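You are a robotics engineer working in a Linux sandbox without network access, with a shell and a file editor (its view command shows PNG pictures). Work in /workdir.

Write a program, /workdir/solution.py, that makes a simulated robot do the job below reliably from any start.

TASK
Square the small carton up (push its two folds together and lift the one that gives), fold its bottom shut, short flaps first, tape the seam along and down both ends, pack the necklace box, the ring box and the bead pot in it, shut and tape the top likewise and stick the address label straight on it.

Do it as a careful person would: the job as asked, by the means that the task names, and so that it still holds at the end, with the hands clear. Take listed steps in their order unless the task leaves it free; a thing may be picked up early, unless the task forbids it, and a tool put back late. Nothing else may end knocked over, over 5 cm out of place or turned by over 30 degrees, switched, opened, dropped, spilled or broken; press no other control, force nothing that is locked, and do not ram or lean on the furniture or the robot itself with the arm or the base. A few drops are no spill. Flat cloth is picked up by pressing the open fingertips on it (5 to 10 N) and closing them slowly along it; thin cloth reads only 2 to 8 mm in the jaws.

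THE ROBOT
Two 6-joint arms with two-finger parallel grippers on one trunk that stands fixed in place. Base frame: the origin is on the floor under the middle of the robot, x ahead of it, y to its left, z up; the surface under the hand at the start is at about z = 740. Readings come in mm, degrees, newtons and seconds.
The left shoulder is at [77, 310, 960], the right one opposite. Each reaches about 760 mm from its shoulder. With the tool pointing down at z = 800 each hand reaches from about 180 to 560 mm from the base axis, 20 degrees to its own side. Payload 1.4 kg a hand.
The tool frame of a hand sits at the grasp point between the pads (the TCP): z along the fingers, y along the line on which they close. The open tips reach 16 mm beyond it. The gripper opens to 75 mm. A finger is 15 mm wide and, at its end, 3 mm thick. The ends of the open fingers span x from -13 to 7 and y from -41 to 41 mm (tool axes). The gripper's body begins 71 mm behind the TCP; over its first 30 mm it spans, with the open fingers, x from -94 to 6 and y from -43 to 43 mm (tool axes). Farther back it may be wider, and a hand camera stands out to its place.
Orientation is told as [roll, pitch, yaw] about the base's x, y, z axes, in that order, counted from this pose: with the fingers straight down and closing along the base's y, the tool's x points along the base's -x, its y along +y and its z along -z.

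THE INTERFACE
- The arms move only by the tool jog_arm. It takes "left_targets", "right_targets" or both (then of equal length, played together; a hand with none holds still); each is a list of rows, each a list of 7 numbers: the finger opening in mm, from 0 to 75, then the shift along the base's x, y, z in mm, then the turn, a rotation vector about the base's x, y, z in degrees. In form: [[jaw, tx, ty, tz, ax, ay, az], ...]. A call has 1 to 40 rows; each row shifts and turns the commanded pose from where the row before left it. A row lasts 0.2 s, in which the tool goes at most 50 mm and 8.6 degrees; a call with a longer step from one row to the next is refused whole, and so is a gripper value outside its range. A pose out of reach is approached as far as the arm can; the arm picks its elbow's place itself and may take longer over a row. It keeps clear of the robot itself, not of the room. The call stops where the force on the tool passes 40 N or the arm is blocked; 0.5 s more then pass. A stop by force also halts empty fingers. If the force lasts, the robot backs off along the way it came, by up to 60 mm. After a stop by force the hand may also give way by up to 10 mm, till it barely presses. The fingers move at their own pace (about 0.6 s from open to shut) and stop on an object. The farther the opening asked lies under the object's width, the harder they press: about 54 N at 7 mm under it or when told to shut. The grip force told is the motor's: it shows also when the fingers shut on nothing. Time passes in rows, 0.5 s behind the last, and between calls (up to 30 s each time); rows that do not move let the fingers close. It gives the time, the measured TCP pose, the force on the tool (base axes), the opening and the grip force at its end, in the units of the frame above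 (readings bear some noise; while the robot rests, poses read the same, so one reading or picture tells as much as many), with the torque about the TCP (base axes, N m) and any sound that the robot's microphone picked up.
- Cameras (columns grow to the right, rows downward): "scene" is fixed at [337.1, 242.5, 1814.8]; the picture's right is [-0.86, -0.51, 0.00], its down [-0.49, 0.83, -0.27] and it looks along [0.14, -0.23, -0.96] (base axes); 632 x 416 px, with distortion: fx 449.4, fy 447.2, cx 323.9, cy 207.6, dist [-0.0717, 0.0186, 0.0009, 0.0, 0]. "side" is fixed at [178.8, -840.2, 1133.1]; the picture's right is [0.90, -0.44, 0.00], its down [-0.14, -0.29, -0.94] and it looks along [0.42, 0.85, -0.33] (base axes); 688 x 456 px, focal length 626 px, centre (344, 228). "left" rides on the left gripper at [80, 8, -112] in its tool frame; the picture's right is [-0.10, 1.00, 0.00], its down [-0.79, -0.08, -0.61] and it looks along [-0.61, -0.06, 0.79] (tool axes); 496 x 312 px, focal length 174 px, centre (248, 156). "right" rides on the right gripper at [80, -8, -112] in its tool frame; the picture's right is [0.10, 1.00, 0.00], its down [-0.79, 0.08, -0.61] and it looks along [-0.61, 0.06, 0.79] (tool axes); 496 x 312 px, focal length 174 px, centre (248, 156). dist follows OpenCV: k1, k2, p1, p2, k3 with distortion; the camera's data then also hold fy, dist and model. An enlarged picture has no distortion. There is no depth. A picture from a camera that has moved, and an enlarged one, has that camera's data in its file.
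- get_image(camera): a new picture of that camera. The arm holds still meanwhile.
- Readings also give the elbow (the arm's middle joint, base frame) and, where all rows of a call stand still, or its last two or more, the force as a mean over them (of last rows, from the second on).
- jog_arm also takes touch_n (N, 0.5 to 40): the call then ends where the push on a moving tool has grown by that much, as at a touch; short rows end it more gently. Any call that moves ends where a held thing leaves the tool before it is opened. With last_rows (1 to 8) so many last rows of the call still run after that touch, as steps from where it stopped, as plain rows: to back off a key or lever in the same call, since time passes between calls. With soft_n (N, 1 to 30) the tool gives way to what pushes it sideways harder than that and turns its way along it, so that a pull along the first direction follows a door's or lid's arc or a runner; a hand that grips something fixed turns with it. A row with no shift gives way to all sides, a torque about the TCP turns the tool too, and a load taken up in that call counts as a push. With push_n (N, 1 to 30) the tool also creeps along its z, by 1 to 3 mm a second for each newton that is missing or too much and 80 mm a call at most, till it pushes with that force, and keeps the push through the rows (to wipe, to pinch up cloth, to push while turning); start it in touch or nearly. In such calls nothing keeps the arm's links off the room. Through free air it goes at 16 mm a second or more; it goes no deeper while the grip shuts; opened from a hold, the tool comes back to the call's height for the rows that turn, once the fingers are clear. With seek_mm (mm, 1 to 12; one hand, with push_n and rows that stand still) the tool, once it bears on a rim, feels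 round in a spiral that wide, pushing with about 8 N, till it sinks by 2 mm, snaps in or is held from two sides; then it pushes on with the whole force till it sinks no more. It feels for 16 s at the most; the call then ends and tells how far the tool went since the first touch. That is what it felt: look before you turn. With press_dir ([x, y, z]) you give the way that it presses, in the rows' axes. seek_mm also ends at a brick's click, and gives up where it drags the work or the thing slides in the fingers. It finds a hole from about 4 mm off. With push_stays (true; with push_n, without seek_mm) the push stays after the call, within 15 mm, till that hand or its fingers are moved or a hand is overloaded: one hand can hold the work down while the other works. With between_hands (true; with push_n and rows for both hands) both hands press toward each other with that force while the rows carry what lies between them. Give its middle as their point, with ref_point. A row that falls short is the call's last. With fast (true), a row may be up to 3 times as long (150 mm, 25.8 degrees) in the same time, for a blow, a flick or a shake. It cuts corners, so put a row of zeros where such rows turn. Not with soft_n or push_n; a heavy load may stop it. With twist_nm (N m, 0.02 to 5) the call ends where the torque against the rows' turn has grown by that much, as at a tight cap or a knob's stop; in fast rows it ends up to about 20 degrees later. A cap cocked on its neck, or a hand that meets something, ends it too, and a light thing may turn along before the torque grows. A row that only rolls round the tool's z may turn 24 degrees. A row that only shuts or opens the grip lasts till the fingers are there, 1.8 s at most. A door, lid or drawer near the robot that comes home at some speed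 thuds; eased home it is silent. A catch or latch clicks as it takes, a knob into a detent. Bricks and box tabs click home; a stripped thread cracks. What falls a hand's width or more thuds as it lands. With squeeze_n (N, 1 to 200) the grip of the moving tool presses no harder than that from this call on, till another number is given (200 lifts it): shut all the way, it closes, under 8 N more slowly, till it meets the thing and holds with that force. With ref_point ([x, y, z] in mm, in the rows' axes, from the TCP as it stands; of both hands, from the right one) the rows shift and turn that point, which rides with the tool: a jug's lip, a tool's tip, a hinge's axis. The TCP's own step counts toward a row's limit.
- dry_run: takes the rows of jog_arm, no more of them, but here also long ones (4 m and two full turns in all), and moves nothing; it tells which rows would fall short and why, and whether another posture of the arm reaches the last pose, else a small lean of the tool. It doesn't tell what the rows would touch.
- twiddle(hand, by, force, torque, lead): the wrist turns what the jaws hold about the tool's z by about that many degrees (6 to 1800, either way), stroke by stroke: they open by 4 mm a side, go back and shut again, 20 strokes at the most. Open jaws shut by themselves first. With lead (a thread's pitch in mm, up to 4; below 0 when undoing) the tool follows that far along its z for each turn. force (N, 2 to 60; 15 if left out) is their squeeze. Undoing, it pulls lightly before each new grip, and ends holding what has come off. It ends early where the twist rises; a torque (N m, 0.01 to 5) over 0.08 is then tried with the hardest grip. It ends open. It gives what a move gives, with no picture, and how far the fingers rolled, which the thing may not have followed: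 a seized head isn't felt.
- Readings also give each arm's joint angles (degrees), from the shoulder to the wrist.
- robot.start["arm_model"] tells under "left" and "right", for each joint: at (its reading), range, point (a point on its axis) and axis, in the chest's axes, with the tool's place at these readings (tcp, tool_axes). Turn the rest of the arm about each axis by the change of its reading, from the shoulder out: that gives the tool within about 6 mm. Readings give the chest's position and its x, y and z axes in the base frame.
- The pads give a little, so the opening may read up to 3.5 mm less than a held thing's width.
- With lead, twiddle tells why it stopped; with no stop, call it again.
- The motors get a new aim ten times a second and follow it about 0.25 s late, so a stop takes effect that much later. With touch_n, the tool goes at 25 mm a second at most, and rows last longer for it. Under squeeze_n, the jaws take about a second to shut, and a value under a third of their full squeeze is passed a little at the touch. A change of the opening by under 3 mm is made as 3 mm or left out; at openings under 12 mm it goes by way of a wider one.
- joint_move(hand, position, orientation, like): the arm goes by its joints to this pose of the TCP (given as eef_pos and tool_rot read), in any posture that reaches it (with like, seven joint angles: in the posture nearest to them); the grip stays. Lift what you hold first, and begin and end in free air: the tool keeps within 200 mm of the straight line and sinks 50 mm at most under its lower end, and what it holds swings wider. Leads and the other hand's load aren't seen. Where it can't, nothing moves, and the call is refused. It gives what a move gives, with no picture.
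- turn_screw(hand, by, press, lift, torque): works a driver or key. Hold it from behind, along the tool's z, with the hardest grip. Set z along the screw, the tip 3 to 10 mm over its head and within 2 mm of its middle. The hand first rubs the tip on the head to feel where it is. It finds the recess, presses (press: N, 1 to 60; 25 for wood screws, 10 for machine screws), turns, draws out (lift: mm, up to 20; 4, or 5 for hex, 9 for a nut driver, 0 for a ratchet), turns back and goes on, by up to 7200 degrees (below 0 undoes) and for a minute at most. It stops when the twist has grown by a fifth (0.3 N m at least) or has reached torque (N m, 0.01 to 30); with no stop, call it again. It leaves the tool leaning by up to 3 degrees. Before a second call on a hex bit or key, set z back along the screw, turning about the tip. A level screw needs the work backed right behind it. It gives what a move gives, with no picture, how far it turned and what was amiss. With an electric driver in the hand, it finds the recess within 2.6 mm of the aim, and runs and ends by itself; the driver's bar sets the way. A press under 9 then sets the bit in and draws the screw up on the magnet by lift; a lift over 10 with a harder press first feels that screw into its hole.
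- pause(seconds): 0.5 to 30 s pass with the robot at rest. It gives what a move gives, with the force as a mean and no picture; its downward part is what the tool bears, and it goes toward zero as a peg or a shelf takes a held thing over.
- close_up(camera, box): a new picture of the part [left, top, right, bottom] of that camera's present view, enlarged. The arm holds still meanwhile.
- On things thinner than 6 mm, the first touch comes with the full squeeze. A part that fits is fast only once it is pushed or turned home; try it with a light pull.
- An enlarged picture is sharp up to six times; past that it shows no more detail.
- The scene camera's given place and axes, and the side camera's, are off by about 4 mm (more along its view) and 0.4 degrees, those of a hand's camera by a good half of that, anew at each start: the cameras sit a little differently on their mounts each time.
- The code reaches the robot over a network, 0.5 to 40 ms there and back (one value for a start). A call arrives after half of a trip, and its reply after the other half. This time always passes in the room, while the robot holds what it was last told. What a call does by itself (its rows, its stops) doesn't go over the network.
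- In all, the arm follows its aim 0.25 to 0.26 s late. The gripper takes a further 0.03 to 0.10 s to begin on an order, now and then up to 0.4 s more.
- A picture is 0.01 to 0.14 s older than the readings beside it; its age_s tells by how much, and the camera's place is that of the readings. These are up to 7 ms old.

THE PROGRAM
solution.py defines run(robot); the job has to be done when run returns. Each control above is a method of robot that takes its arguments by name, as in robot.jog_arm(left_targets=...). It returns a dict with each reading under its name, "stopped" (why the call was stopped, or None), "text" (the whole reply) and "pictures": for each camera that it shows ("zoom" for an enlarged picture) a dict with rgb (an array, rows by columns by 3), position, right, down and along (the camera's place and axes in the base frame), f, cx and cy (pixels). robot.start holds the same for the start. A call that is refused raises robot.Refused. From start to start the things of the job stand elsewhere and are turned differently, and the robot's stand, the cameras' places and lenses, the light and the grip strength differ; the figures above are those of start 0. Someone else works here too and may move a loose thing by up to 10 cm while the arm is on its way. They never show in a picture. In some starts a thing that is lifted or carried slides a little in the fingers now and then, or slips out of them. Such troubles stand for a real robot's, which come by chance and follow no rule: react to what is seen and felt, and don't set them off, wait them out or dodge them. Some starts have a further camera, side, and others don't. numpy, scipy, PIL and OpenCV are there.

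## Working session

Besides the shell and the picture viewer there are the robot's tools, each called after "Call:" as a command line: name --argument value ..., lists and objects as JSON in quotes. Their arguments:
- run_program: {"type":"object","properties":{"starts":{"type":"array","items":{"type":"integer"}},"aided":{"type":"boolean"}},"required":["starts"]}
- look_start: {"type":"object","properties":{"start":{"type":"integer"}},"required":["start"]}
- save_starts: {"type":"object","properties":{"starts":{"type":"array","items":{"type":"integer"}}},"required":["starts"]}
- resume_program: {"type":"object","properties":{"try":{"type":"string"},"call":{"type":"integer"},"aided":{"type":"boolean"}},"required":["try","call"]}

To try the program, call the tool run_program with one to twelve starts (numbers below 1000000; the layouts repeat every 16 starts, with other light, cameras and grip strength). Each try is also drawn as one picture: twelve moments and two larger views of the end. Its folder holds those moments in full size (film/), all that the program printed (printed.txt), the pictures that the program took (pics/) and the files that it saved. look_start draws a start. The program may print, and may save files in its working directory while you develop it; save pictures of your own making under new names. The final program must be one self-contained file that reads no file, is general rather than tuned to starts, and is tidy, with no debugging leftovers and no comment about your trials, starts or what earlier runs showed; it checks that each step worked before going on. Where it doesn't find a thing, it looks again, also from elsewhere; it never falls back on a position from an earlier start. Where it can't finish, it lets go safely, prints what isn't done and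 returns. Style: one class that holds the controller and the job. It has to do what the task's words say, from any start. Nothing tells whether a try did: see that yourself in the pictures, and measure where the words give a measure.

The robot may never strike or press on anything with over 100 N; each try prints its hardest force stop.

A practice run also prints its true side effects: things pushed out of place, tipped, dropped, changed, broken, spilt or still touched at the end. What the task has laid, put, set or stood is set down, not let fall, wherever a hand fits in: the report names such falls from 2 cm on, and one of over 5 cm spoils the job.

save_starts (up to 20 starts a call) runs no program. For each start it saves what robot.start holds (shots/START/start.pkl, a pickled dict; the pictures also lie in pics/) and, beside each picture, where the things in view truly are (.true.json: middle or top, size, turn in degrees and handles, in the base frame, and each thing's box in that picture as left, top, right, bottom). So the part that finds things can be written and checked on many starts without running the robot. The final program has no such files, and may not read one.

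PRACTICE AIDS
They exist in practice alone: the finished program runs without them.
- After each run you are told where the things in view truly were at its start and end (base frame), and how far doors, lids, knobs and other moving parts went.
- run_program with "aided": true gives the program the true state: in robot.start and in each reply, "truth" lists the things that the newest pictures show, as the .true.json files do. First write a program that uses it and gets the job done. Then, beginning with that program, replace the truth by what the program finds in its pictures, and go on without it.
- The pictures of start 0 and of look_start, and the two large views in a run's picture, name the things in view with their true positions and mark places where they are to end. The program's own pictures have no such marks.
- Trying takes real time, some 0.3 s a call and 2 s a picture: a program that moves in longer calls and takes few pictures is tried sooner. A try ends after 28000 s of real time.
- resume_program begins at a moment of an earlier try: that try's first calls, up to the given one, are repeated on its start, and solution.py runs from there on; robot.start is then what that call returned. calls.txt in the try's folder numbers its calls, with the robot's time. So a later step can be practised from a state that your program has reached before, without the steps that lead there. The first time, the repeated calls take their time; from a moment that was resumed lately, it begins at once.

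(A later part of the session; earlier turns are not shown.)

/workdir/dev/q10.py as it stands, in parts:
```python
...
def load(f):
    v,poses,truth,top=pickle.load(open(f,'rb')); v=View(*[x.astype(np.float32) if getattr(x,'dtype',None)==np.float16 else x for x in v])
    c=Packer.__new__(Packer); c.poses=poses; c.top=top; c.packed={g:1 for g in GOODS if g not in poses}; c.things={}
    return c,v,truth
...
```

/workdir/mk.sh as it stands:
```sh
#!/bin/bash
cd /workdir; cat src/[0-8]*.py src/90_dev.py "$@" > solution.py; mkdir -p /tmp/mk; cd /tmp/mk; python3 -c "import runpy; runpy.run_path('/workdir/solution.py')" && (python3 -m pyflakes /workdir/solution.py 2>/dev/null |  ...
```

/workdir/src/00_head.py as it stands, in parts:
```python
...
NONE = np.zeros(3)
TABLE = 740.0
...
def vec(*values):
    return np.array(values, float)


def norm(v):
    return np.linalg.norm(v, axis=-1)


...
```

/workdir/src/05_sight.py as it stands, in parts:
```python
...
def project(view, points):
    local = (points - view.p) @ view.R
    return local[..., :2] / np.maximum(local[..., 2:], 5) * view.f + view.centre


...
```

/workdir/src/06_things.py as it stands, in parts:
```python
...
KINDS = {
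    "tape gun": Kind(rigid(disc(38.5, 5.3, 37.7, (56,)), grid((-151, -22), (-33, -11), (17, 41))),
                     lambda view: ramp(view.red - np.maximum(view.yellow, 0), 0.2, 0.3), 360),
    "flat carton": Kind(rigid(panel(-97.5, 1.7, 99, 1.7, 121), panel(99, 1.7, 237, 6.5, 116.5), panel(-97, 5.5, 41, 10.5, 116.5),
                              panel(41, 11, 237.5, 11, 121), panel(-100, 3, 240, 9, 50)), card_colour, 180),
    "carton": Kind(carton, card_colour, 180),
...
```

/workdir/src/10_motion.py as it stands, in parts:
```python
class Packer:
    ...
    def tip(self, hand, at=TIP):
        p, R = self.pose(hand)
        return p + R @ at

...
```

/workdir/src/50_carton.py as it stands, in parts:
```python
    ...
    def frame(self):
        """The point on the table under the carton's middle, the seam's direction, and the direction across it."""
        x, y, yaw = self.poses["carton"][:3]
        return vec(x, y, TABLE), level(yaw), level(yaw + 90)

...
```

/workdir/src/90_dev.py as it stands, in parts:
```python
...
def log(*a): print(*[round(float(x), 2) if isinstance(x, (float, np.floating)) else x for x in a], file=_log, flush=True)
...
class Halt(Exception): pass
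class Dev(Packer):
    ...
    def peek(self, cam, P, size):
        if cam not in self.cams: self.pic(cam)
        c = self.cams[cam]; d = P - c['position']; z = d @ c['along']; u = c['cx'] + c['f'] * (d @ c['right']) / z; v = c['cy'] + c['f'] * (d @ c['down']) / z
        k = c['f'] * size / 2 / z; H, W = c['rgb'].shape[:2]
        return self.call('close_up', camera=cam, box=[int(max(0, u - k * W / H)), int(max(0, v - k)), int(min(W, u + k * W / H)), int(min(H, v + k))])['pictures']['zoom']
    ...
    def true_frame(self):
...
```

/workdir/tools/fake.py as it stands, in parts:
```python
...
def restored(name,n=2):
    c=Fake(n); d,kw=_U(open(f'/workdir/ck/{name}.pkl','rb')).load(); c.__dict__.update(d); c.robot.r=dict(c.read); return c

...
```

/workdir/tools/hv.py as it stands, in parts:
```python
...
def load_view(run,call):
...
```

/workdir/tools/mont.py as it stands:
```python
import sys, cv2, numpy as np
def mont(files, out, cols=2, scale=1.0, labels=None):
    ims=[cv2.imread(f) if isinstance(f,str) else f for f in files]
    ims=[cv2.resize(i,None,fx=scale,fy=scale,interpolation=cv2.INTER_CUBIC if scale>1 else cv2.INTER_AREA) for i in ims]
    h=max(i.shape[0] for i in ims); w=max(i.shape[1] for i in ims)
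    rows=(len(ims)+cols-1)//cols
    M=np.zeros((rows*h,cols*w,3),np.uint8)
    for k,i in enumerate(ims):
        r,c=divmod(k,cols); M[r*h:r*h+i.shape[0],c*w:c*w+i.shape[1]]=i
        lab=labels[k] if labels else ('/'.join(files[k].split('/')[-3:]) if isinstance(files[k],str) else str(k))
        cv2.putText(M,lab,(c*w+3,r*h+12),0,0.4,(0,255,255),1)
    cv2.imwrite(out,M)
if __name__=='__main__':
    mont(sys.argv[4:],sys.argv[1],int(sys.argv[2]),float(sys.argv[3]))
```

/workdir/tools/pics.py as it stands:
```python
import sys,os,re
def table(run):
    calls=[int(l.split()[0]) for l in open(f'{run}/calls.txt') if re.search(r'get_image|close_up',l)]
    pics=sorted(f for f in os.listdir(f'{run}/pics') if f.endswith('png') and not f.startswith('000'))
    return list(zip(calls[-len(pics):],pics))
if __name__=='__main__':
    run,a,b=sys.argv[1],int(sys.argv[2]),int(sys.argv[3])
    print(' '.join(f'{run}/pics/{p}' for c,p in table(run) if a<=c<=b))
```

View /workdir/view/a.png

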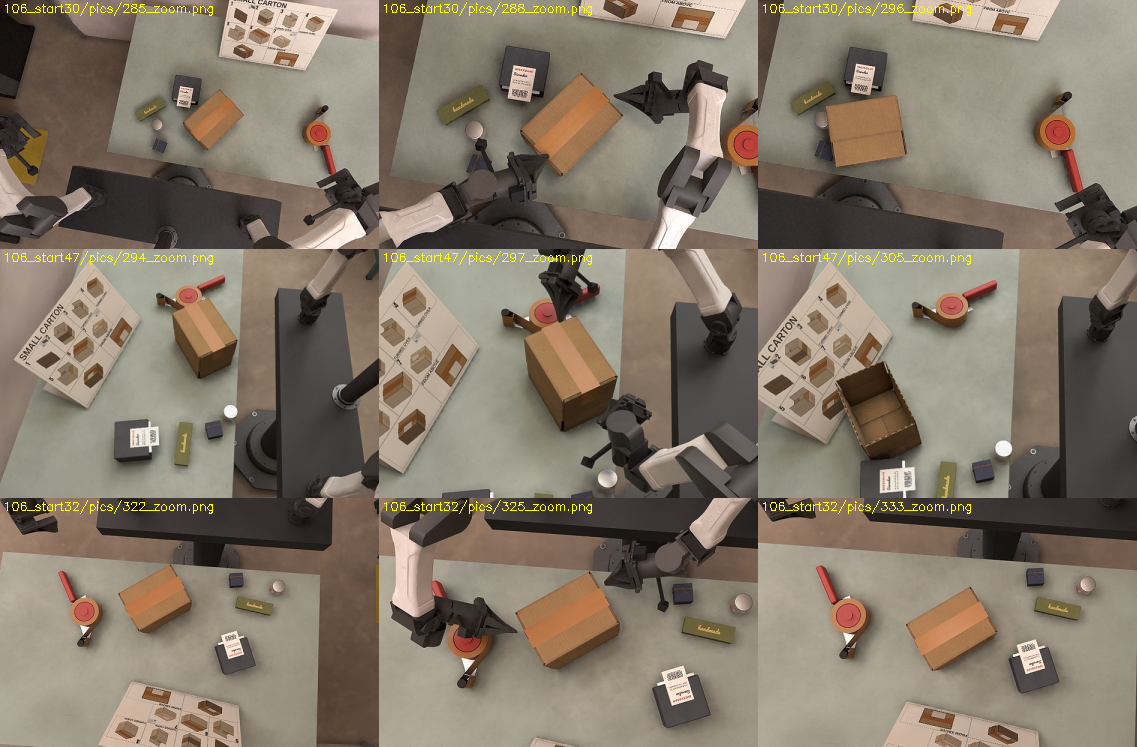

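```bash
cd /workdir && cat dev/r.py; ls ck | grep '^106_\(30\|32\|47\)_2'; cat > dev/a.py <<'E'
CK={'30':'106_30_245','47':'106_47_254','32':'106_32_278'}
_mv=Dev.move
def mv(self,left=None,right=None,**kw):
    names=[f.name for f in traceback.extract_stack()]
    if 'carry' in names and 'travel' not in names:
        L=[left] if isinstance(left,Way) else list(left); R=[right] if isinstance(right,Way) else list(right)
        for a,b in zip(L,R):
            _mv(self,a,b,**kw)
            self.peek('side' if 'side' in self.cams else 'scene', self.things['carton'][0].p+Z*20, 520)
            try: p,ex,up=self.true_frame(); 
            except Exception: p=ex=up=NONE
            _,s,f=self.frame(); M=np.column_stack([s,f,Z]); o=self.frame()[0]
            log(f'#{self.n}','c',(p-o)@M,(ex@M*100).round(),(up@M*100).round(),'L',(self.tip('left')-o)@M,'R',(self.tip('right')-o)@M)
    else: _mv(self,left,right,**kw)
Dev.move=mv
STOP[0]='xxx'
_ns=Dev.next_step
def ns(self):
    self.cnt=getattr(self,'cnt',0)+1
    if self.cnt>1: raise Halt()
    return _ns(self)
Dev.next_step=ns
E
./mk.sh dev/r.py dev/a.py
```

```text
def main(c,n):
    c.restore(CK[n]); c.work()
106_30_245.pkl
106_30_256.pkl
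106_30_269.pkl
106_30_282.pkl
106_30_295.pkl
106_32_267.pkl
106_32_278.pkl
106_32_289.pkl
106_47_243.pkl
106_47_254.pkl
106_47_265.pkl
106_47_278.pkl
106_47_291.pkl
built
```

Call:
resume_program --try "106_start47" --call 254 --aided true

```text
start 47: the program ran to its end; ended at 668 s after 33 calls; force stops 0; side effects: none; picture: runs/107_start47/film.png
truly, at the start (base frame, mm): small carton middle [413.0, -93.0, 742.0], turned -92.0 degrees; necklace box middle [471.0, 102.0, 753.0], turned -90.0 degrees; small carton inside top [369.0, -91.0, 813.0], turned -92.0 degrees; ring box middle [585.0, 39.0, 758.0], turned 108.0 degrees; bead pot middle [316.0, 65.0, 767.0], turned 53.0 degrees; address label middle [586.0, 186.0, 815.0], turned -79.0 degrees; small carton left bottom flap middle [332.0, -60.0, 748.0], turned to 0.0 degrees (shut 90.0, open 0.0); small carton front bottom flap middle [327.0, -90.0, 742.0], turned to 0.0 degrees (shut 90.0, open 0.0); small carton back bottom flap middle [322.0, -229.0, 751.0], turned to 0.0 degrees (shut 90.0, open 0.0); small carton right bottom flap middle [325.0, -260.0, 744.0], turned to -0.0 degrees (shut 90.0, open 0.0); small carton left wall middle [414.0, -62.0, 748.0], turned to 2.0 degrees (shut 90.0, open 0.0); small carton back wall middle [409.0, -232.0, 751.0], turned to 178.0 degrees (shut 90.0, open 0.0); small carton right wall middle [408.0, -263.0, 744.0], turned to 2.0 degrees (shut 90.0, open 0.0); small carton left top flap middle [497.0, -65.0, 748.0], turned to 0.0 degrees (shut 90.0, open 0.0); small carton front top flap middle [500.0, -96.0, 742.0], turned to 0.0 degrees (shut 90.0, open 0.0); small carton back top flap middle [495.0, -235.0, 751.0], turned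 to 0.0 degrees (shut 90.0, open 0.0)
truly, at the end (base frame, mm): small carton middle [487.0, -152.0, 885.0], turned -54.0 degrees; necklace box middle [463.0, 181.0, 753.0], turned -90.0 degrees; small carton inside top [523.0, -126.0, 814.0], turned -54.0 degrees; ring box middle [365.0, 126.0, 758.0], turned 108.0 degrees; bead pot middle [315.0, 65.0, 767.0], turned 53.0 degrees; address label middle [586.0, 186.0, 815.0], turned -79.0 degrees; red tape gun middle [487.0, -440.0, 769.0], turned 35.0 degrees; small carton front top flap middle [417.0, -203.0, 885.0], turned to 1.0 degrees (shut 90.0, open 0.0); small carton right top flap middle [480.0, -282.0, 814.0], turned to 1.3 degrees (shut 90.0, open 0.0)
truly, parts that move: small carton left bottom flap turns from 90 (shut) to 0 (open) degrees: 0 at the start, 0 to 138 on the way, 89.9 at the end; small carton front bottom flap turns from 90 (shut) to 0 (open) degrees: 0 at the start, 0 to 90.3 on the way, 90.2 at the end; small carton back bottom flap turns from 90 (shut) to 0 (open) degrees: 0 at the start, -21.2 to 90.3 on the way, 90.3 at the end; small carton right bottom flap turns from 90 (shut) to 0 (open) degrees: -0 at the start, -0 to 137 on the way, 89.9 at the end; small carton left wall turns from 90 (shut) to 0 (open) degrees: 2 at the start, 2 to 135 on the way, 89.8 at the end; small carton back wall turns from 90 (shut) to 0 (open) degrees: 178 at the start, 45 to 178 on the way, 90.2 at the end; small carton right wall turns from 90 (shut) to 0 (open) degrees: 2 at the start, 2 to 135 on the way, 89.8 at the end; small carton left top flap turns from 90 (shut) to 0 (open) degrees: 0 at the start, -2 to 0 on the way, -1.4 at the end
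```

Call:
resume_program --try "106_start30" --call 245 --aided true

```text
start 30: the program ran to its end; ended at 651 s after 25 calls; force stops 0; side effects: none; picture: runs/108_start30/film.png
truly, at the start (base frame, mm): small carton middle [424.0, -192.0, 742.0], turned -79.0 degrees; necklace box middle [420.0, 10.0, 753.0], turned -94.0 degrees; small carton inside top [380.0, -200.0, 813.0], turned -79.0 degrees; ring box middle [277.0, -38.0, 758.0], turned -146.0 degrees; bead pot middle [398.0, 134.0, 767.0], turned 72.0 degrees; address label middle [538.0, 30.0, 815.0], turned -90.0 degrees; small carton front bottom flap middle [339.0, -208.0, 742.0], turned to 0.0 degrees (shut 90.0, open 0.0); small carton left bottom flap middle [337.0, -178.0, 748.0], turned to 0.0 degrees (shut 90.0, open 0.0); small carton back bottom flap middle [365.0, -345.0, 751.0], turned to 0.0 degrees (shut 90.0, open 0.0); small carton right bottom flap middle [375.0, -374.0, 744.0], turned to -0.0 degrees (shut 90.0, open 0.0); small carton left wall middle [418.0, -162.0, 748.0], turned to 2.0 degrees (shut 90.0, open 0.0); small carton back wall middle [450.0, -329.0, 751.0], turned to 178.0 degrees (shut 90.0, open 0.0); small carton right wall middle [456.0, -359.0, 744.0], turned to 2.0 degrees (shut 90.0, open 0.0); small carton left top flap middle [499.0, -147.0, 748.0], turned to 0.0 degrees (shut 90.0, open 0.0); small carton front top flap middle [509.0, -176.0, 742.0], turned to 0.0 degrees (shut 90.0, open 0.0); small carton back top flap middle [535.0, -313.0, 751.0], turned to 0.0 degrees (shut 90.0, open 0.0)
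truly, at the end (base frame, mm): small carton middle [387.0, -14.0, 885.0], turned -60.0 degrees; necklace box middle [465.0, 182.0, 753.0], turned -49.0 degrees; small carton inside top [425.0, 9.0, 814.0], turned -60.0 degrees; ring box middle [307.0, 107.0, 758.0], turned -101.0 degrees; bead pot middle [398.0, 134.0, 767.0], turned 72.0 degrees; address label middle [538.0, 30.0, 815.0], turned -90.0 degrees; red tape gun middle [449.0, -603.0, 769.0], turned 21.0 degrees; small carton right top flap middle [368.0, -145.0, 814.0], turned to 0.0 degrees (shut 90.0, open 0.0)
truly, parts that move: small carton front bottom flap turns from 90 (shut) to 0 (open) degrees: 0 at the start, 0 to 90.3 on the way, 90.3 at the end; small carton left bottom flap turns from 90 (shut) to 0 (open) degrees: 0 at the start, 0 to 135.5 on the way, 90 at the end; small carton back bottom flap turns from 90 (shut) to 0 (open) degrees: 0 at the start, -18.9 to 90.3 on the way, 90.3 at the end; small carton right bottom flap turns from 90 (shut) to 0 (open) degrees: -0 at the start, -0.1 to 132.1 on the way, 90 at the end; small carton left wall turns from 90 (shut) to 0 (open) degrees: 2 at the start, 2 to 135 on the way, 89 at the end; small carton back wall turns from 90 (shut) to 0 (open) degrees: 178 at the start, 45 to 178 on the way, 91 at the end; small carton right wall turns from 90 (shut) to 0 (open) degrees: 2 at the start, 2 to 135 on the way, 89 at the end; small carton left top flap turns from 90 (shut) to 0 (open) degrees: 0 at the start, 0 to 8.2 on the way, 1.2 at the end
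```

Call:
resume_program --try "106_start32" --call 278 --aided true

```text
start 32: the program ran to its end; ended at 763 s after 33 calls; force stops 0; side effects: none; picture: runs/109_start32/film.png
truly, at the start (base frame, mm): small carton middle [552.0, -164.0, 742.0], turned -96.0 degrees; necklace box middle [378.0, 56.0, 753.0], turned 81.0 degrees; small carton inside top [508.0, -159.0, 813.0], turned -96.0 degrees; ring box middle [292.0, 49.0, 758.0], turned 53.0 degrees; bead pot middle [315.0, 266.0, 767.0], turned 86.0 degrees; address label middle [554.0, 98.0, 815.0], turned -69.0 degrees; small carton front bottom flap middle [466.0, -155.0, 742.0], turned to 0.0 degrees (shut 90.0, open 0.0); small carton back bottom flap middle [451.0, -294.0, 751.0], turned to 0.0 degrees (shut 90.0, open 0.0); label feeder middle [589.0, 111.0, 777.0], turned -69.0 degrees; small carton left bottom flap middle [473.0, -125.0, 748.0], turned to 0.0 degrees (shut 90.0, open 0.0); small carton right bottom flap middle [452.0, -324.0, 744.0], turned to -0.0 degrees (shut 90.0, open 0.0); small carton back wall middle [537.0, -303.0, 751.0], turned to 178.0 degrees (shut 90.0, open 0.0); small carton left wall middle [555.0, -134.0, 748.0], turned to 2.0 degrees (shut 90.0, open 0.0); small carton left top flap middle [637.0, -143.0, 748.0], turned to 0.0 degrees (shut 90.0, open 0.0); red tape gun middle [449.0, -513.0, 769.0], turned 5.0 degrees; small carton front top flap middle [638.0, -174.0, 742.0], turned to 0.0 degrees (shut 90.0, open 0.0)
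truly, at the end (base frame, mm): small carton middle [444.0, -176.0, 861.0], turned -52.0 degrees; necklace box middle [392.0, 183.0, 753.0], turned 81.0 degrees; small carton inside top [501.0, -132.0, 906.0], turned -52.0 degrees; ring box middle [296.0, 105.0, 758.0], turned 8.0 degrees; bead pot middle [315.0, 266.0, 767.0], turned 86.0 degrees; address label middle [554.0, 98.0, 815.0], turned -69.0 degrees; red tape gun middle [442.0, -492.0, 769.0], turned 30.0 degrees
truly, parts that move: small carton front bottom flap turns from 90 (shut) to 0 (open) degrees: 0 at the start, -1.4 to 90.3 on the way, 90.3 at the end; small carton back bottom flap turns from 90 (shut) to 0 (open) degrees: 0 at the start, -19.7 to 90.3 on the way, 90.3 at the end; small carton left bottom flap turns from 90 (shut) to 0 (open) degrees: 0 at the start, 0 to 135.4 on the way, 89.9 at the end; small carton right bottom flap turns from 90 (shut) to 0 (open) degrees: -0 at the start, -0 to 123.8 on the way, 89.9 at the end; small carton back wall turns from 90 (shut) to 0 (open) degrees: 178 at the start, 45 to 178 on the way, 90.5 at the end; small carton left wall turns from 90 (shut) to 0 (open) degrees: 2 at the start, 2 to 135 on the way, 89.5 at the end; small carton left top flap turns from 90 (shut) to 0 (open) degrees: 0 at the start, 0 to 3.1 on the way, 1 at the end; small carton front top flap turns from 90 (shut) to 0 (open) degrees: 0 at the start, 0 to 2.5 on the way, 0.2 at the end
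```

```bash
cd /workdir && for r in 107 108 109; do cat runs/${r}_*/log.txt | cut -c1-170; done
```

```text
STEP #254 622s roll the carton over
confirm 0
#259 c [ -1.7   2.8 121.4] [100.   1.  -0.] [  -0.    0. -100.] L [-112.6  -48.9  122.5] R [113.6 -42.3 121.4]
#261 c [ -2.1   2.7 121.3] [100.   2.  -0.] [  -0.   -0. -100.] L [-102.4  -45.8  131.1] R [101.7 -41.3 123.3]
#263 c [ -2.1   2.7 121.3] [100.   2.  -0.] [  -0.   -0. -100.] L [-102.4  -45.8  131.1] R [101.7 -41.3 123.4]
#265 c [ -3.9   1.3 131.1] [100.   2.   3.] [  3. -10. -99.] L [-104.2  -46.3  142.1] R [100.1 -42.7 141.5]
#267 c [ -5.   -1.3 141.5] [100.   3.   3.] [  4. -32. -94.] L [-105.1  -46.4  160.8] R [ 99.3 -42.3 163. ]
#269 c [ -4.6  17.4 143.5] [100.   7.   3.] [  5. -41. -91.] L [-104.   -27.5  166. ] R [100.3 -18.3 168.9]
#271 c [ -4.1  40.  139.6] [100.   6.  -0.] [  3. -52. -85.] L [-103.6   -2.4  168.1] R [100.9   7.  166.8]
#273 c [ -3.   62.3 133.7] [100.   7.  -0.] [  5. -62. -78.] L [-102.9   20.4  165.2] R [101.8  34.3 165.6]
#275 c [  0.6  80.4 129.6] [100.   8.  -0.] [  5. -72. -69.] L [-99.8  41.4 163.2] R [104.6  57.5 158.4]
#277 c [-0.8 68.6 84. ] [100.   7.  -1.] [  7. -99.  -9.] L [-102.5   54.2  128.2] R [101.6  65.5 124.6]
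#279 c [-1.9 69.6 79.1] [100.   6.   2.] [   6. -100.   -3.] L [-104.3   57.4  119.7] R [ 99.6  67.6 123.2]
#281 c [-2.8 68.2 73.4] [100.   6.   0.] [   6. -100.   -0.] L [-106.2   57.   116.2] R [105.8  67.6 119.6]
#283 c [-2.8 68.2 73.4] [100.   6.   0.] [   6. -100.   -0.] L [-126.    57.8  113.8] R [126.2  69.8 120.1]
   m#286 0.03 [ 485 -156  -54   90   -2   90   90   90   90    0]  wall 89.8 bot 90 90 90 90 top -1 1 1 1
END cpu 9.27
STEP #245 600s slide the carton to where it can roll the carton over
confirm 0
#250 c [  3.6  -2.9 121.3] [100.   2.  -0.] [  -0.    0. -100.] L [-88.1 -32.8 178.1] R [116.  -29.5 110.2]
#252 c [ -2.2  -2.1 121.3] [100.   2.  -0.] [  -0.   -0. -100.] L [-76.1 -32.8 179.4] R [100.8 -27.7 112.2]
#254 c [ -2.2  -2.1 121.3] [100.   2.  -0.] [  -0.   -0. -100.] L [-76.1 -32.8 179.4] R [100.7 -27.7 112.2]
#256 c [  0.9 -12.3 121.3] [100.  -5.  -0.] [  -0.   -0. -100.] L [-60.9 -46.5 179.9] R [104.  -58.9 110.3]
#258 c [  5.3 -17.2 121.3] [100.  -4.  -0.] [  -0.   -0. -100.] L [-45.5 -63.8 180. ] R [116.8 -91.4 111.5]
#260 c [ 12.2 -26.3 121.9] [100.  -3.  -0.] [  -0.    0. -100.] L [-29.1 -84.  180.3] R [ 130.5 -123.2  111.7]
#262 c [ 17.7 -36.2 123.6] [100.  -2.  -0.] [  -0.    3. -100.] L [ -15.4 -104.1  181.1] R [ 142.5 -156.2  112. ]
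#264 c [ 17.5 -37.4 124.1] [100.  -2.  -0.] [  -0.    4. -100.] L [ -16.2 -106.6  180.1] R [ 159.6 -160.3  112.7]
#266 c [  7.8 -34.1 121.3] [100.  -3.  -0.] [  -0.   -0. -100.] L [ -34.7 -101.9  179.8] R [ 181.7 -166.5  117.6]
   m#269 0.14 [353 -35 -67   0   9  90  90  90  90   0]  wall 89.0 bot 90 90 90 90 top 1 0 -1 1
END cpu 15.86
STEP #278 714s roll the carton over
confirm 0
#283 c [-10.6  -6.5 121.3] [100.  -0.  -0.] [  -0.   -0. -100.] L [-112.7  -48.5  123.5] R [113.4 -48.9 110. ]
#285 c [ -8.5  -5.9 121.3] [100.   1.  -0.] [  -0.   -0. -100.] L [-102.9  -45.9  130.7] R [105.3 -48.1 109.7]
#287 c [ -8.5  -5.9 121.3] [100.   1.  -0.] [  -0.   -0. -100.] L [-102.9  -45.8  130.4] R [105.3 -48.1 109.7]
#289 c [-12.3  -7.9 131.5] [100.   1.   6.] [   6.   -7. -100.] L [-106.5  -46.3  138. ] R [102.  -49.8 129. ]
#291 c [-12.7  -9.6 142. ] [100.   4.   6.] [  6. -25. -97.] L [-106.4  -46.8  156.3] R [102.1 -49.3 148.4]
#293 c [-13.2   9.7 146. ] [100.   6.   7.] [  8. -27. -96.] L [-106.5  -27.4  159.6] R [101.7 -27.1 154.8]
#295 c [-11.6  33.3 142.7] [100.   7.   3.] [  5. -38. -92.] L [-105.    -3.5  163.7] R [103.6  -1.8 151.7]
#297 c [-11.   55.8 137.1] [100.   9.  -0.] [  4. -43. -90.] L [-103.2   17.   161.6] R [104.6  24.2 144.9]
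#299 c [ -9.9  80.1 132.4] [100.   7.   1.] [  2. -16. -99.] L [-103.    38.6  145.4] R [104.8  45.4 129.1]
#301 c [-11.1  92.6 124.5] [100.   6.   3.] [   3.    0. -100.] L [-104.6   51.6  129.3] R [103.5  57.9 115.9]
#303 c [ -8.   94.2 121.3] [100.   7.  -0.] [  -0.   -0. -100.] L [-101.3   52.8  128.9] R [106.3  60.6 109.4]
#305 c [ -8.6  94.3 121.3] [100.   6.  -0.] [  -0.   -0. -100.] L [-105.6   52.3  119.8] R [108.5  59.5 108.9]
#307 c [ -8.6  94.3 121.3] [100.   6.  -0.] [  -0.   -0. -100.] L [-126.8   56.5  112.8] R [126.1  62.2 109.2]
   other [ 512.1 -137.7  -52.5    0.    -0.1   90.    90.    90.    90.     0. ] 0.02 against [ 544.  -126.9  -52.6   90.   -10.8   90.    90.    90.    90.     0. ] 0.13
   m#310 0.02 [ 512 -138  -53    0    0   90   90   90   90    0]  wall 89.5 bot 90 90 90 90 top 1 0 0 1
END cpu 10.12
```

```bash
cd /workdir && grep -h "^moved" runs/106_*/log.txt runs/103_*/log.txt | cut -c1-80; grep -E "STEP|TROUBLE" runs/106_start49/log.txt | sed -n '8,12p'; python3 tools/pics.py runs/106_start49 168 182; python3 tools/pics.py runs/106_start36 360 368;  python3 tools/pics.py runs/106_start53 1 4; cat tools/hv.py; head -12 runs/106_start53/log.txt
```

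```text
moved ring box [311.4  95.8 -80.5   0. ] 0.04
moved tape gun [ 438.8 -615.8   13.7] 0.09
moved tape gun [ 446.9 -637.8    9.8] 0.08
moved tape gun [ 431.8 -721.6 -103.1] 0.13
moved ring box [311.3  98.1 -81.7] 0.13
moved tape gun [ 455.3 -501.1   31.3] 0.26
moved tape gun [ 458.7 -501.9   32.5] 0.26
moved tape gun [ 459.8 -504.8   34.2] 0.27
moved tape gun [ 462.8 -507.7   36.2] 0.27
moved bead pot [395.5  85.1  -1.9] 0.15
moved tape gun [ 792.1 -267.6  101.9] 0.13
moved tape gun [ 792.2 -267.6  101.8] 0.12
moved bead pot [352.   63.4 -12.2] 0.02
moved tape gun [ 507.8 -561.5   29.6] 0.11
moved tape gun [ 508.6 -563.5   32.2] 0.12
moved tape gun [ 519.3 -570.7   33.3] 0.11
STEP #151 381s fold the bottom's near flap
STEP #164 409s slide the carton to where it can tape the bottom
STEP #175 450s tape the bottom
TROUBLE #205 the tape gun can't be gripped ['tape:1554', 'take_gun:1487', 'turn_gun:1474', 'lift_gun:1462']
STEP #211 514s tape the bottom
runs/106_start49/pics/209_zoom.png runs/106_start49/pics/210_zoom.png runs/106_start49/pics/213_right.png runs/106_start49/pics/216_zoom.png runs/106_start49/pics/218_right.png
runs/106_start36/pics/409_zoom.png runs/106_start36/pics/411_left.png runs/106_start36/pics/414_zoom.png runs/106_start36/pics/416_left.png
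runs/106_start53/pics/004_zoom.png runs/106_start53/pics/005_zoom.png
exec(open('/workdir/tools/fake.py').read().split("fit=lambda")[0])
import sys,glob; sys.path.insert(0,'/workdir/tools'); from pics import table
def ck_before(run,call):
    r,s=run.split('/')[-1].split('_start'); ns=[int(f.split('_')[-1][:-4]) for f in glob.glob(f'/workdir/ck/{r}_{s}_*.pkl')]
    return f'{r}_{s}_{max(n for n in ns if n<=call)}'
def load_view(run,call):
    c=restored(ck_before(run,call)); c.__class__=Packer; f=f'{run}/pics/'+dict(table(run))[call]; cam=f.split('_')[-1][:-4]
    j=json.load(open(f[:-3]+'json')); pic={k:np.array(j[k]) for k in ('position','right','down','along')}
    pic.update(f=j.get('f',j.get('focal')),cx=j['cx'],cy=j['cy'],rgb=cv2.imread(f)[...,::-1])
    if cam in SIDE:
        s=SIDE[cam]; M=Rotation.from_matrix(np.column_stack([(-0.1*s,1,0),(-0.79,-0.08*s,-0.61),(-0.61,-0.06*s,0.79)])).as_matrix()
        R=np.column_stack([pic[k] for k in ('right','down','along')])@M.T; p=pic['position']-R@vec(80,8*s,-112)
        c.read[cam+'_eef_pos']=p; c.read[cam+'_tool_rot']=Rotation.from_matrix(R@DOWN.T).as_euler('xyz',degrees=True)
    return c,Packer.view(c,'scene' if cam=='zoom' else cam,pic)
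STEP #0 0s find all things
STEP #40 99s square the carton up
TROUBLE #40 there is no room to square the carton up ['square_up:1123', 'make_room:1105', 'work_place:1078']
STEP #45 127s square the carton up
TROUBLE #45 there is no room to square the carton up ['square_up:1123', 'make_room:1105', 'work_place:1078']
STEP #50 152s square the carton up
TROUBLE #50 there is no room to square the carton up ['square_up:1123', 'make_room:1105', 'work_place:1078']
STEP #55 177s square the carton up
TROUBLE #55 there is no room to square the carton up ['square_up:1123', 'make_room:1105', 'work_place:1078']
STEP #60 201s square the carton up
END cpu 100.53
```

```bash
cd /workdir && python3 tools/mont.py view/a.png 3 0.75 runs/106_start49/pics/{210_zoom,213_right}.png runs/106_start36/pics/{411_left,414_zoom}.png runs/106_start53/pics/004_zoom.png runs/106_start49/pics/004_zoom.png; python3 - <<'E'
exec(open('/workdir/tools/hv.py').read())
for ck in ('106_53_40','106_49_175'):
    c=restored(ck); print({k:v for k,v in c.poses.items()}, list(c.things))
E
```

```text
{'tape gun': array([ 443.6, -418. ,    5.3]), 'feeder': array([494.8, 186.7, -12.5]), 'necklace box': array([348.2, 364.1,  -2.2,   0. ]), 'ring box': array([311. , 101.5,  27. ,   0. ]), 'bead pot': array([ 895.9, -462.7,   13.3,    0. ]), 'flat carton': array([417.9, -65.8, -90. ]), 'label': array([458.4, 193.7, -12.8])} ['tape gun', 'feeder', 'necklace box', 'ring box', 'bead pot', 'flat carton', 'label']
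{'tape gun': array([ 557.3, -607.8,    5.7]), 'feeder': array([719.1, -68.3,  29.8]), 'necklace box': array([626.8, 108.7, -46. ,   0. ]), 'label': array([690.1, -91.1,  32.3]), 'bead pot': array([400., 140.,  -3.,   0.]), 'ring box': array([500. , 140. , -73.5,   0. ]), 'carton': array([ 441. , -107.3,  -36.3,    0. ,   -5.7,   86. ,   86. ,   39. ,   36. ,    0. ])} ['tape gun', 'feeder', 'necklace box', 'label', 'bead pot', 'ring box', 'carton']
```

View /workdir/view/a.png

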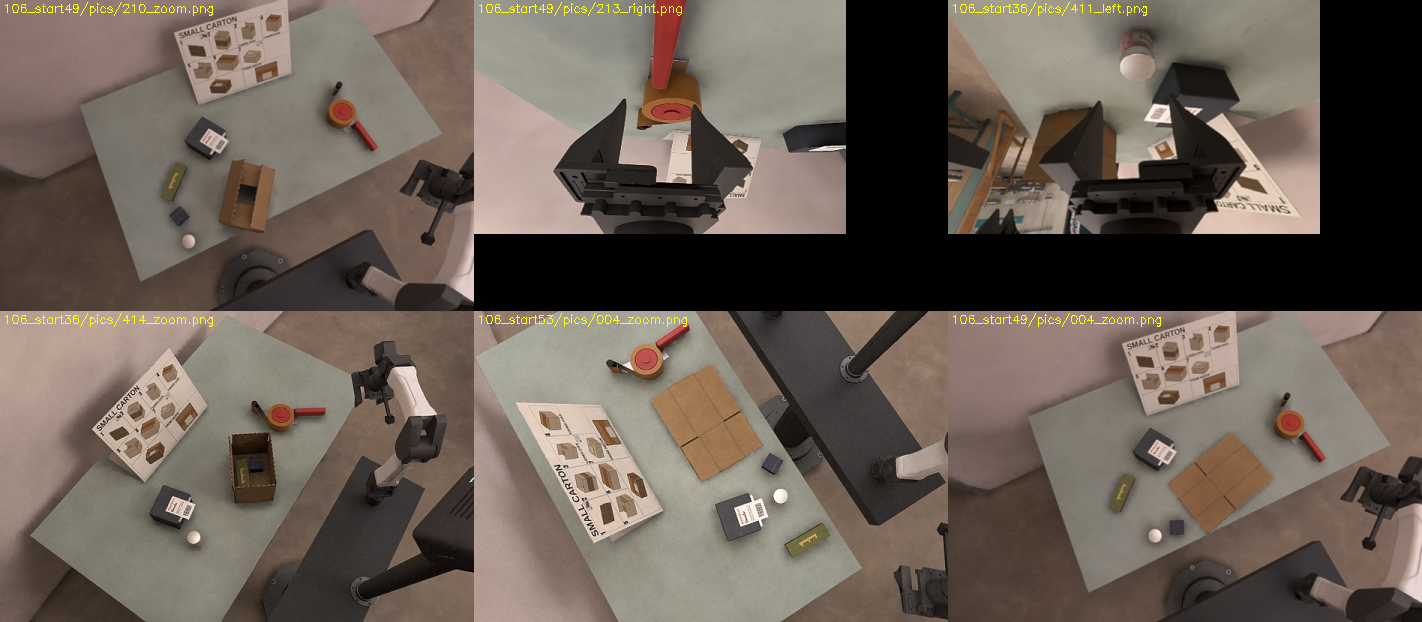

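```bash
cd /workdir && cat > dev/v1.py <<'E'
exec(open('/workdir/tools/hv.py').read())
ims=[]
for run,call,P in (('runs/106_start53',None,(350,203)),('runs/106_start36',None,(516,141)),('runs/106_start36','414',(516,141)),('runs/106_start49','004',(424,57))):
    t=dict(table(run)); key={'runs/106_start53':'004','runs/106_start36':'411'}[run] if call is None else call
    n=[k for k,v in t.items() if v.startswith(key)][0]
    if n<5:
        import types
        ck_before=lambda r,c,run=run: sorted(glob.glob('/workdir/ck/106_%s_*.pkl'%run[-2:]),key=lambda f:int(f.split('_')[-1][:-4]))[1].split('/')[-1][:-4]
    else:
        def ck_before(run,call):
            r,s=run.split('/')[-1].split('_start'); ns=[int(f.split('_')[-1][:-4]) for f in glob.glob(f'/workdir/ck/{r}_{s}_*.pkl')]
            return f'{r}_{s}_{max(n for n in ns if n<=call)}'
    c,v=load_view(run,n); rgb=cv2.imread(f'{run}/pics/{t[n]}')
    u=project(v,vec(*P,TABLE+28)).astype(int); k=int(v.f*70/norm(vec(*P,TABLE)-v.p))
    cut=np.s_[max(u[1]-k,0):u[1]+k,u[0]-k:u[0]+k]
    g=lambda a:cv2.cvtColor(np.clip(a*255,0,255).astype(np.uint8),cv2.COLOR_GRAY2BGR)
    ims.append(np.hstack([cv2.resize(x[cut],(220,220),interpolation=cv2.INTER_NEAREST) for x in (rgb,g(KINDS['bead pot'].colour(v)),g(0.5+3*v.red),g(0.5+3*v.yellow),g(0.5+v.light),g(0.5+4*(v.red-v.yellow)))]))
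    print(run,[ (round(float(x[u[1],u[0]]),3)) for x in (v.red,v.yellow,v.light)], c.tints)
cv2.imwrite('view/a.png',np.vstack(ims))
E
python3 dev/v1.py; ls shots | tr '\n' ' '
```

```text
runs/106_start53 [-0.007, -0.045, 0.457] {'scene': [np.float32(0.0133628845), np.float32(0.086182594), np.float32(5.099059)], 'left': [np.float32(-0.022809982), np.float32(0.08341241), np.float32(5.047668)], 'right': [np.float32(-0.016827106), np.float32(0.066058874), np.float32(4.9217176)]}
runs/106_start36 [0.092, -0.008, 0.094] {'scene': [np.float32(0.026896), np.float32(0.10113835), np.float32(4.9001)], 'left': [np.float32(0.032083035), np.float32(0.10025692), np.float32(4.980931)], 'right': [np.float32(0.038676023), np.float32(0.09724474), np.float32(5.029009)]}
runs/106_start36 [0.077, -0.014, 0.496] {'scene': [np.float32(0.026568174), np.float32(0.10150862), np.float32(4.9008827)], 'left': [np.float32(0.031206846), np.float32(0.10741997), np.float32(4.9375057)], 'right': [np.float32(0.038676023), np.float32(0.09724474), np.float32(5.029009)]}
runs/106_start49 [0.075, -0.015, 0.44] {'scene': [np.float32(0.041923523), np.float32(0.07521844), np.float32(4.880665)], 'left': [np.float32(-0.0043416023), np.float32(0.051817656), np.float32(4.8460255)], 'right': [np.float32(0.012491226), np.float32(0.08241439), np.float32(4.991178)]}
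0 1 10 11 12 13 14 15 2 3 4 5 6 7 8 9 
```

View /workdir/view/a.png

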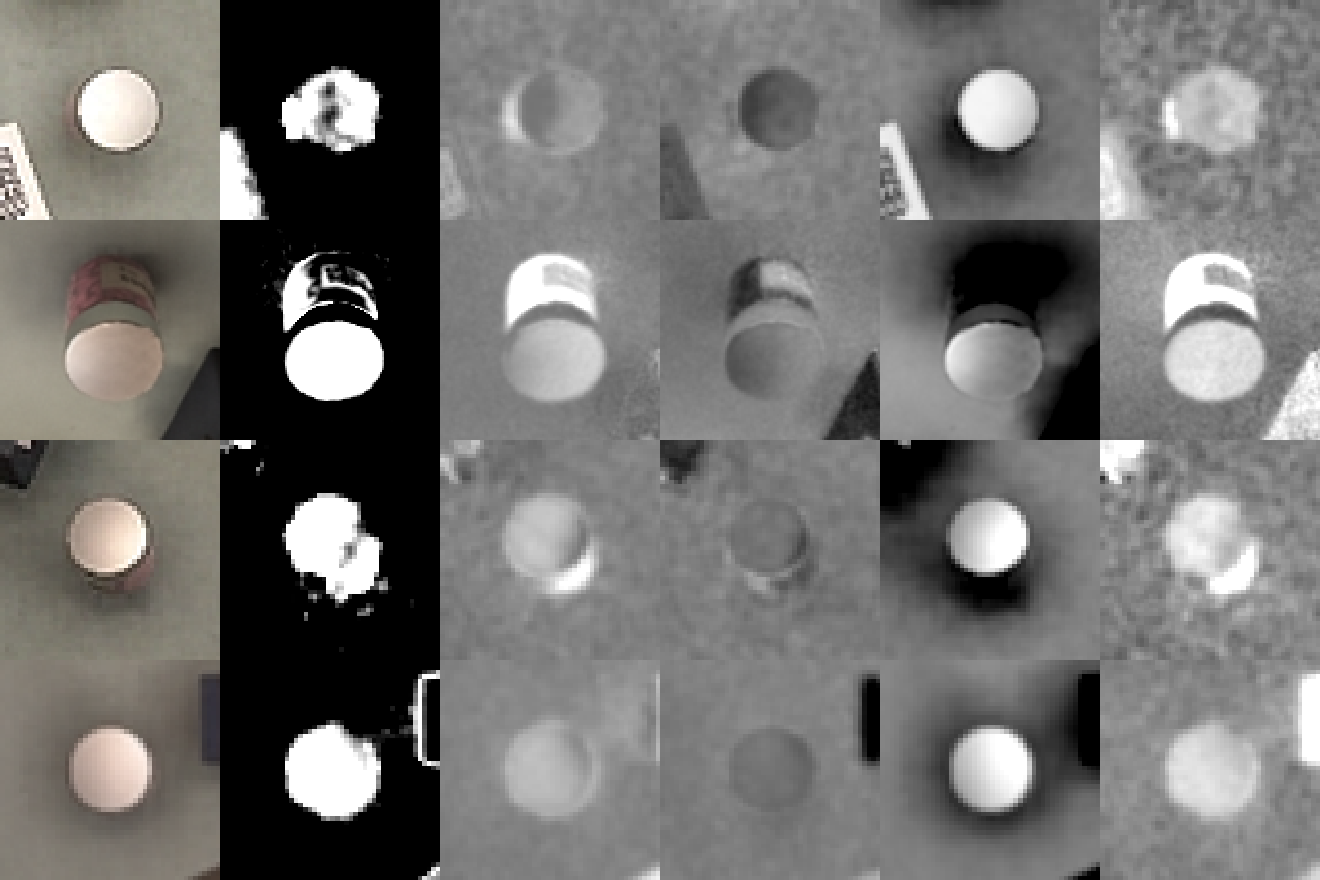

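```bash
cd /workdir && grep -l "undistort" dev/*.py tools/*.py | head; ls shots/0 shots/0/pics; python3 -c "
import pickle; s=pickle.load(open('/workdir/shots/0/start.pkl','rb')); print({k:(v.shape if hasattr(v,'shape') and v.size>9 else v) for k,v in s['pictures']['scene'].items()})"
```

```text
tools/cam.py
shots/0:
pics
start.pkl

shots/0/pics:
000_left.json
000_left.png
000_left.true.json
000_right.json
000_right.png
000_right.true.json
000_scene.json
000_scene.png
000_scene.true.json
000_side.json
000_side.png
000_side.true.json
{'position': array([ 337.1,  242.5, 1814.8]), 'right': array([-0.8612, -0.5082,  0.    ]), 'down': array([-0.4898,  0.83  , -0.2668]), 'along': array([ 0.1356, -0.2298, -0.9638]), 'f': 449.4, 'cx': 323.9, 'cy': 207.6, 'fy': 447.2, 'dist': array([-0.0717,  0.0186,  0.0009,  0.    ,  0.    ]), 'model': 'radial', 'age_s': 0.069, 'rgb': (416, 632, 3)}
```

Call:
save_starts --starts '[200,201,202,203,204,205,206,207,208,209,210,211,212,213,214,215,216,217,218,219]'

```text
shots/200: start.pkl, pics/000_scene.true.json, pics/000_right.true.json, pics/000_left.true.json, pics/000_side.true.json
shots/201: start.pkl, pics/000_scene.true.json, pics/000_right.true.json, pics/000_left.true.json, pics/000_side.true.json
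shots/202: start.pkl, pics/000_scene.true.json, pics/000_right.true.json, pics/000_left.true.json, pics/000_side.true.json
shots/203: start.pkl, pics/000_scene.true.json, pics/000_right.true.json, pics/000_left.true.json, pics/000_side.true.json
shots/204: start.pkl, pics/000_scene.true.json, pics/000_right.true.json, pics/000_left.true.json, pics/000_side.true.json
shots/205: start.pkl, pics/000_scene.true.json, pics/000_right.true.json, pics/000_left.true.json, pics/000_side.true.json
shots/206: start.pkl, pics/000_scene.true.json, pics/000_right.true.json, pics/000_left.true.json, pics/000_side.true.json
shots/207: start.pkl, pics/000_scene.true.json, pics/000_right.true.json, pics/000_left.true.json, pics/000_side.true.json
shots/208: start.pkl, pics/000_scene.true.json, pics/000_right.true.json, pics/000_left.true.json, pics/000_side.true.json
shots/209: start.pkl, pics/000_scene.true.json, pics/000_right.true.json, pics/000_left.true.json, pics/000_side.true.json
shots/210: start.pkl, pics/000_scene.true.json, pics/000_right.true.json, pics/000_left.true.json, pics/000_side.true.json
shots/211: start.pkl, pics/000_scene.true.json, pics/000_right.true.json, pics/000_left.true.json, pics/000_side.true.json
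shots/212: start.pkl, pics/000_scene.true.json, pics/000_right.true.json, pics/000_left.true.json, pics/000_side.true.json
shots/213: start.pkl, pics/000_scene.true.json, pics/000_right.true.json, pics/000_left.true.json, pics/000_side.true.json
shots/214: start.pkl, pics/000_scene.true.json, pics/000_right.true.json, pics/000_left.true.json, pics/000_side.true.json
shots/215: start.pkl, pics/000_scene.true.json, pics/000_right.true.json, pics/000_left.true.json, pics/000_side.true.json
shots/216: start.pkl, pics/000_scene.true.json, pics/000_right.true.json, pics/000_left.true.json, pics/000_side.true.json
shots/217: start.pkl, pics/000_scene.true.json, pics/000_right.true.json, pics/000_left.true.json, pics/000_side.true.json
shots/218: start.pkl, pics/000_scene.true.json, pics/000_right.true.json, pics/000_left.true.json, pics/000_side.true.json
shots/219: start.pkl, pics/000_scene.true.json, pics/000_right.true.json, pics/000_left.true.json, pics/000_side.true.json
```

Call:
save_starts --starts '[220,221,222,223,224,225,226,227,228,229,230,231,232,233,234,235,236,237,238,239]'

```text
shots/220: start.pkl, pics/000_scene.true.json, pics/000_right.true.json, pics/000_left.true.json, pics/000_side.true.json
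shots/221: start.pkl, pics/000_scene.true.json, pics/000_right.true.json, pics/000_left.true.json, pics/000_side.true.json
shots/222: start.pkl, pics/000_scene.true.json, pics/000_right.true.json, pics/000_left.true.json, pics/000_side.true.json
shots/223: start.pkl, pics/000_scene.true.json, pics/000_right.true.json, pics/000_left.true.json, pics/000_side.true.json
shots/224: start.pkl, pics/000_scene.true.json, pics/000_right.true.json, pics/000_left.true.json, pics/000_side.true.json
shots/225: start.pkl, pics/000_scene.true.json, pics/000_right.true.json, pics/000_left.true.json, pics/000_side.true.json
shots/226: start.pkl, pics/000_scene.true.json, pics/000_right.true.json, pics/000_left.true.json, pics/000_side.true.json
shots/227: start.pkl, pics/000_scene.true.json, pics/000_right.true.json, pics/000_left.true.json, pics/000_side.true.json
shots/228: start.pkl, pics/000_scene.true.json, pics/000_right.true.json, pics/000_left.true.json, pics/000_side.true.json
shots/229: start.pkl, pics/000_scene.true.json, pics/000_right.true.json, pics/000_left.true.json, pics/000_side.true.json
shots/230: start.pkl, pics/000_scene.true.json, pics/000_right.true.json, pics/000_left.true.json, pics/000_side.true.json
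shots/231: start.pkl, pics/000_scene.true.json, pics/000_right.true.json, pics/000_left.true.json, pics/000_side.true.json
shots/232: start.pkl, pics/000_scene.true.json, pics/000_right.true.json, pics/000_left.true.json, pics/000_side.true.json
shots/233: start.pkl, pics/000_scene.true.json, pics/000_right.true.json, pics/000_left.true.json, pics/000_side.true.json
shots/234: start.pkl, pics/000_scene.true.json, pics/000_right.true.json, pics/000_left.true.json, pics/000_side.true.json
shots/235: start.pkl, pics/000_scene.true.json, pics/000_right.true.json, pics/000_left.true.json, pics/000_side.true.json
shots/236: start.pkl, pics/000_scene.true.json, pics/000_right.true.json, pics/000_left.true.json, pics/000_side.true.json
shots/237: start.pkl, pics/000_scene.true.json, pics/000_right.true.json, pics/000_left.true.json, pics/000_side.true.json
shots/238: start.pkl, pics/000_scene.true.json, pics/000_right.true.json, pics/000_left.true.json, pics/000_side.true.json
shots/239: start.pkl, pics/000_scene.true.json, pics/000_right.true.json, pics/000_left.true.json, pics/000_side.true.json
```

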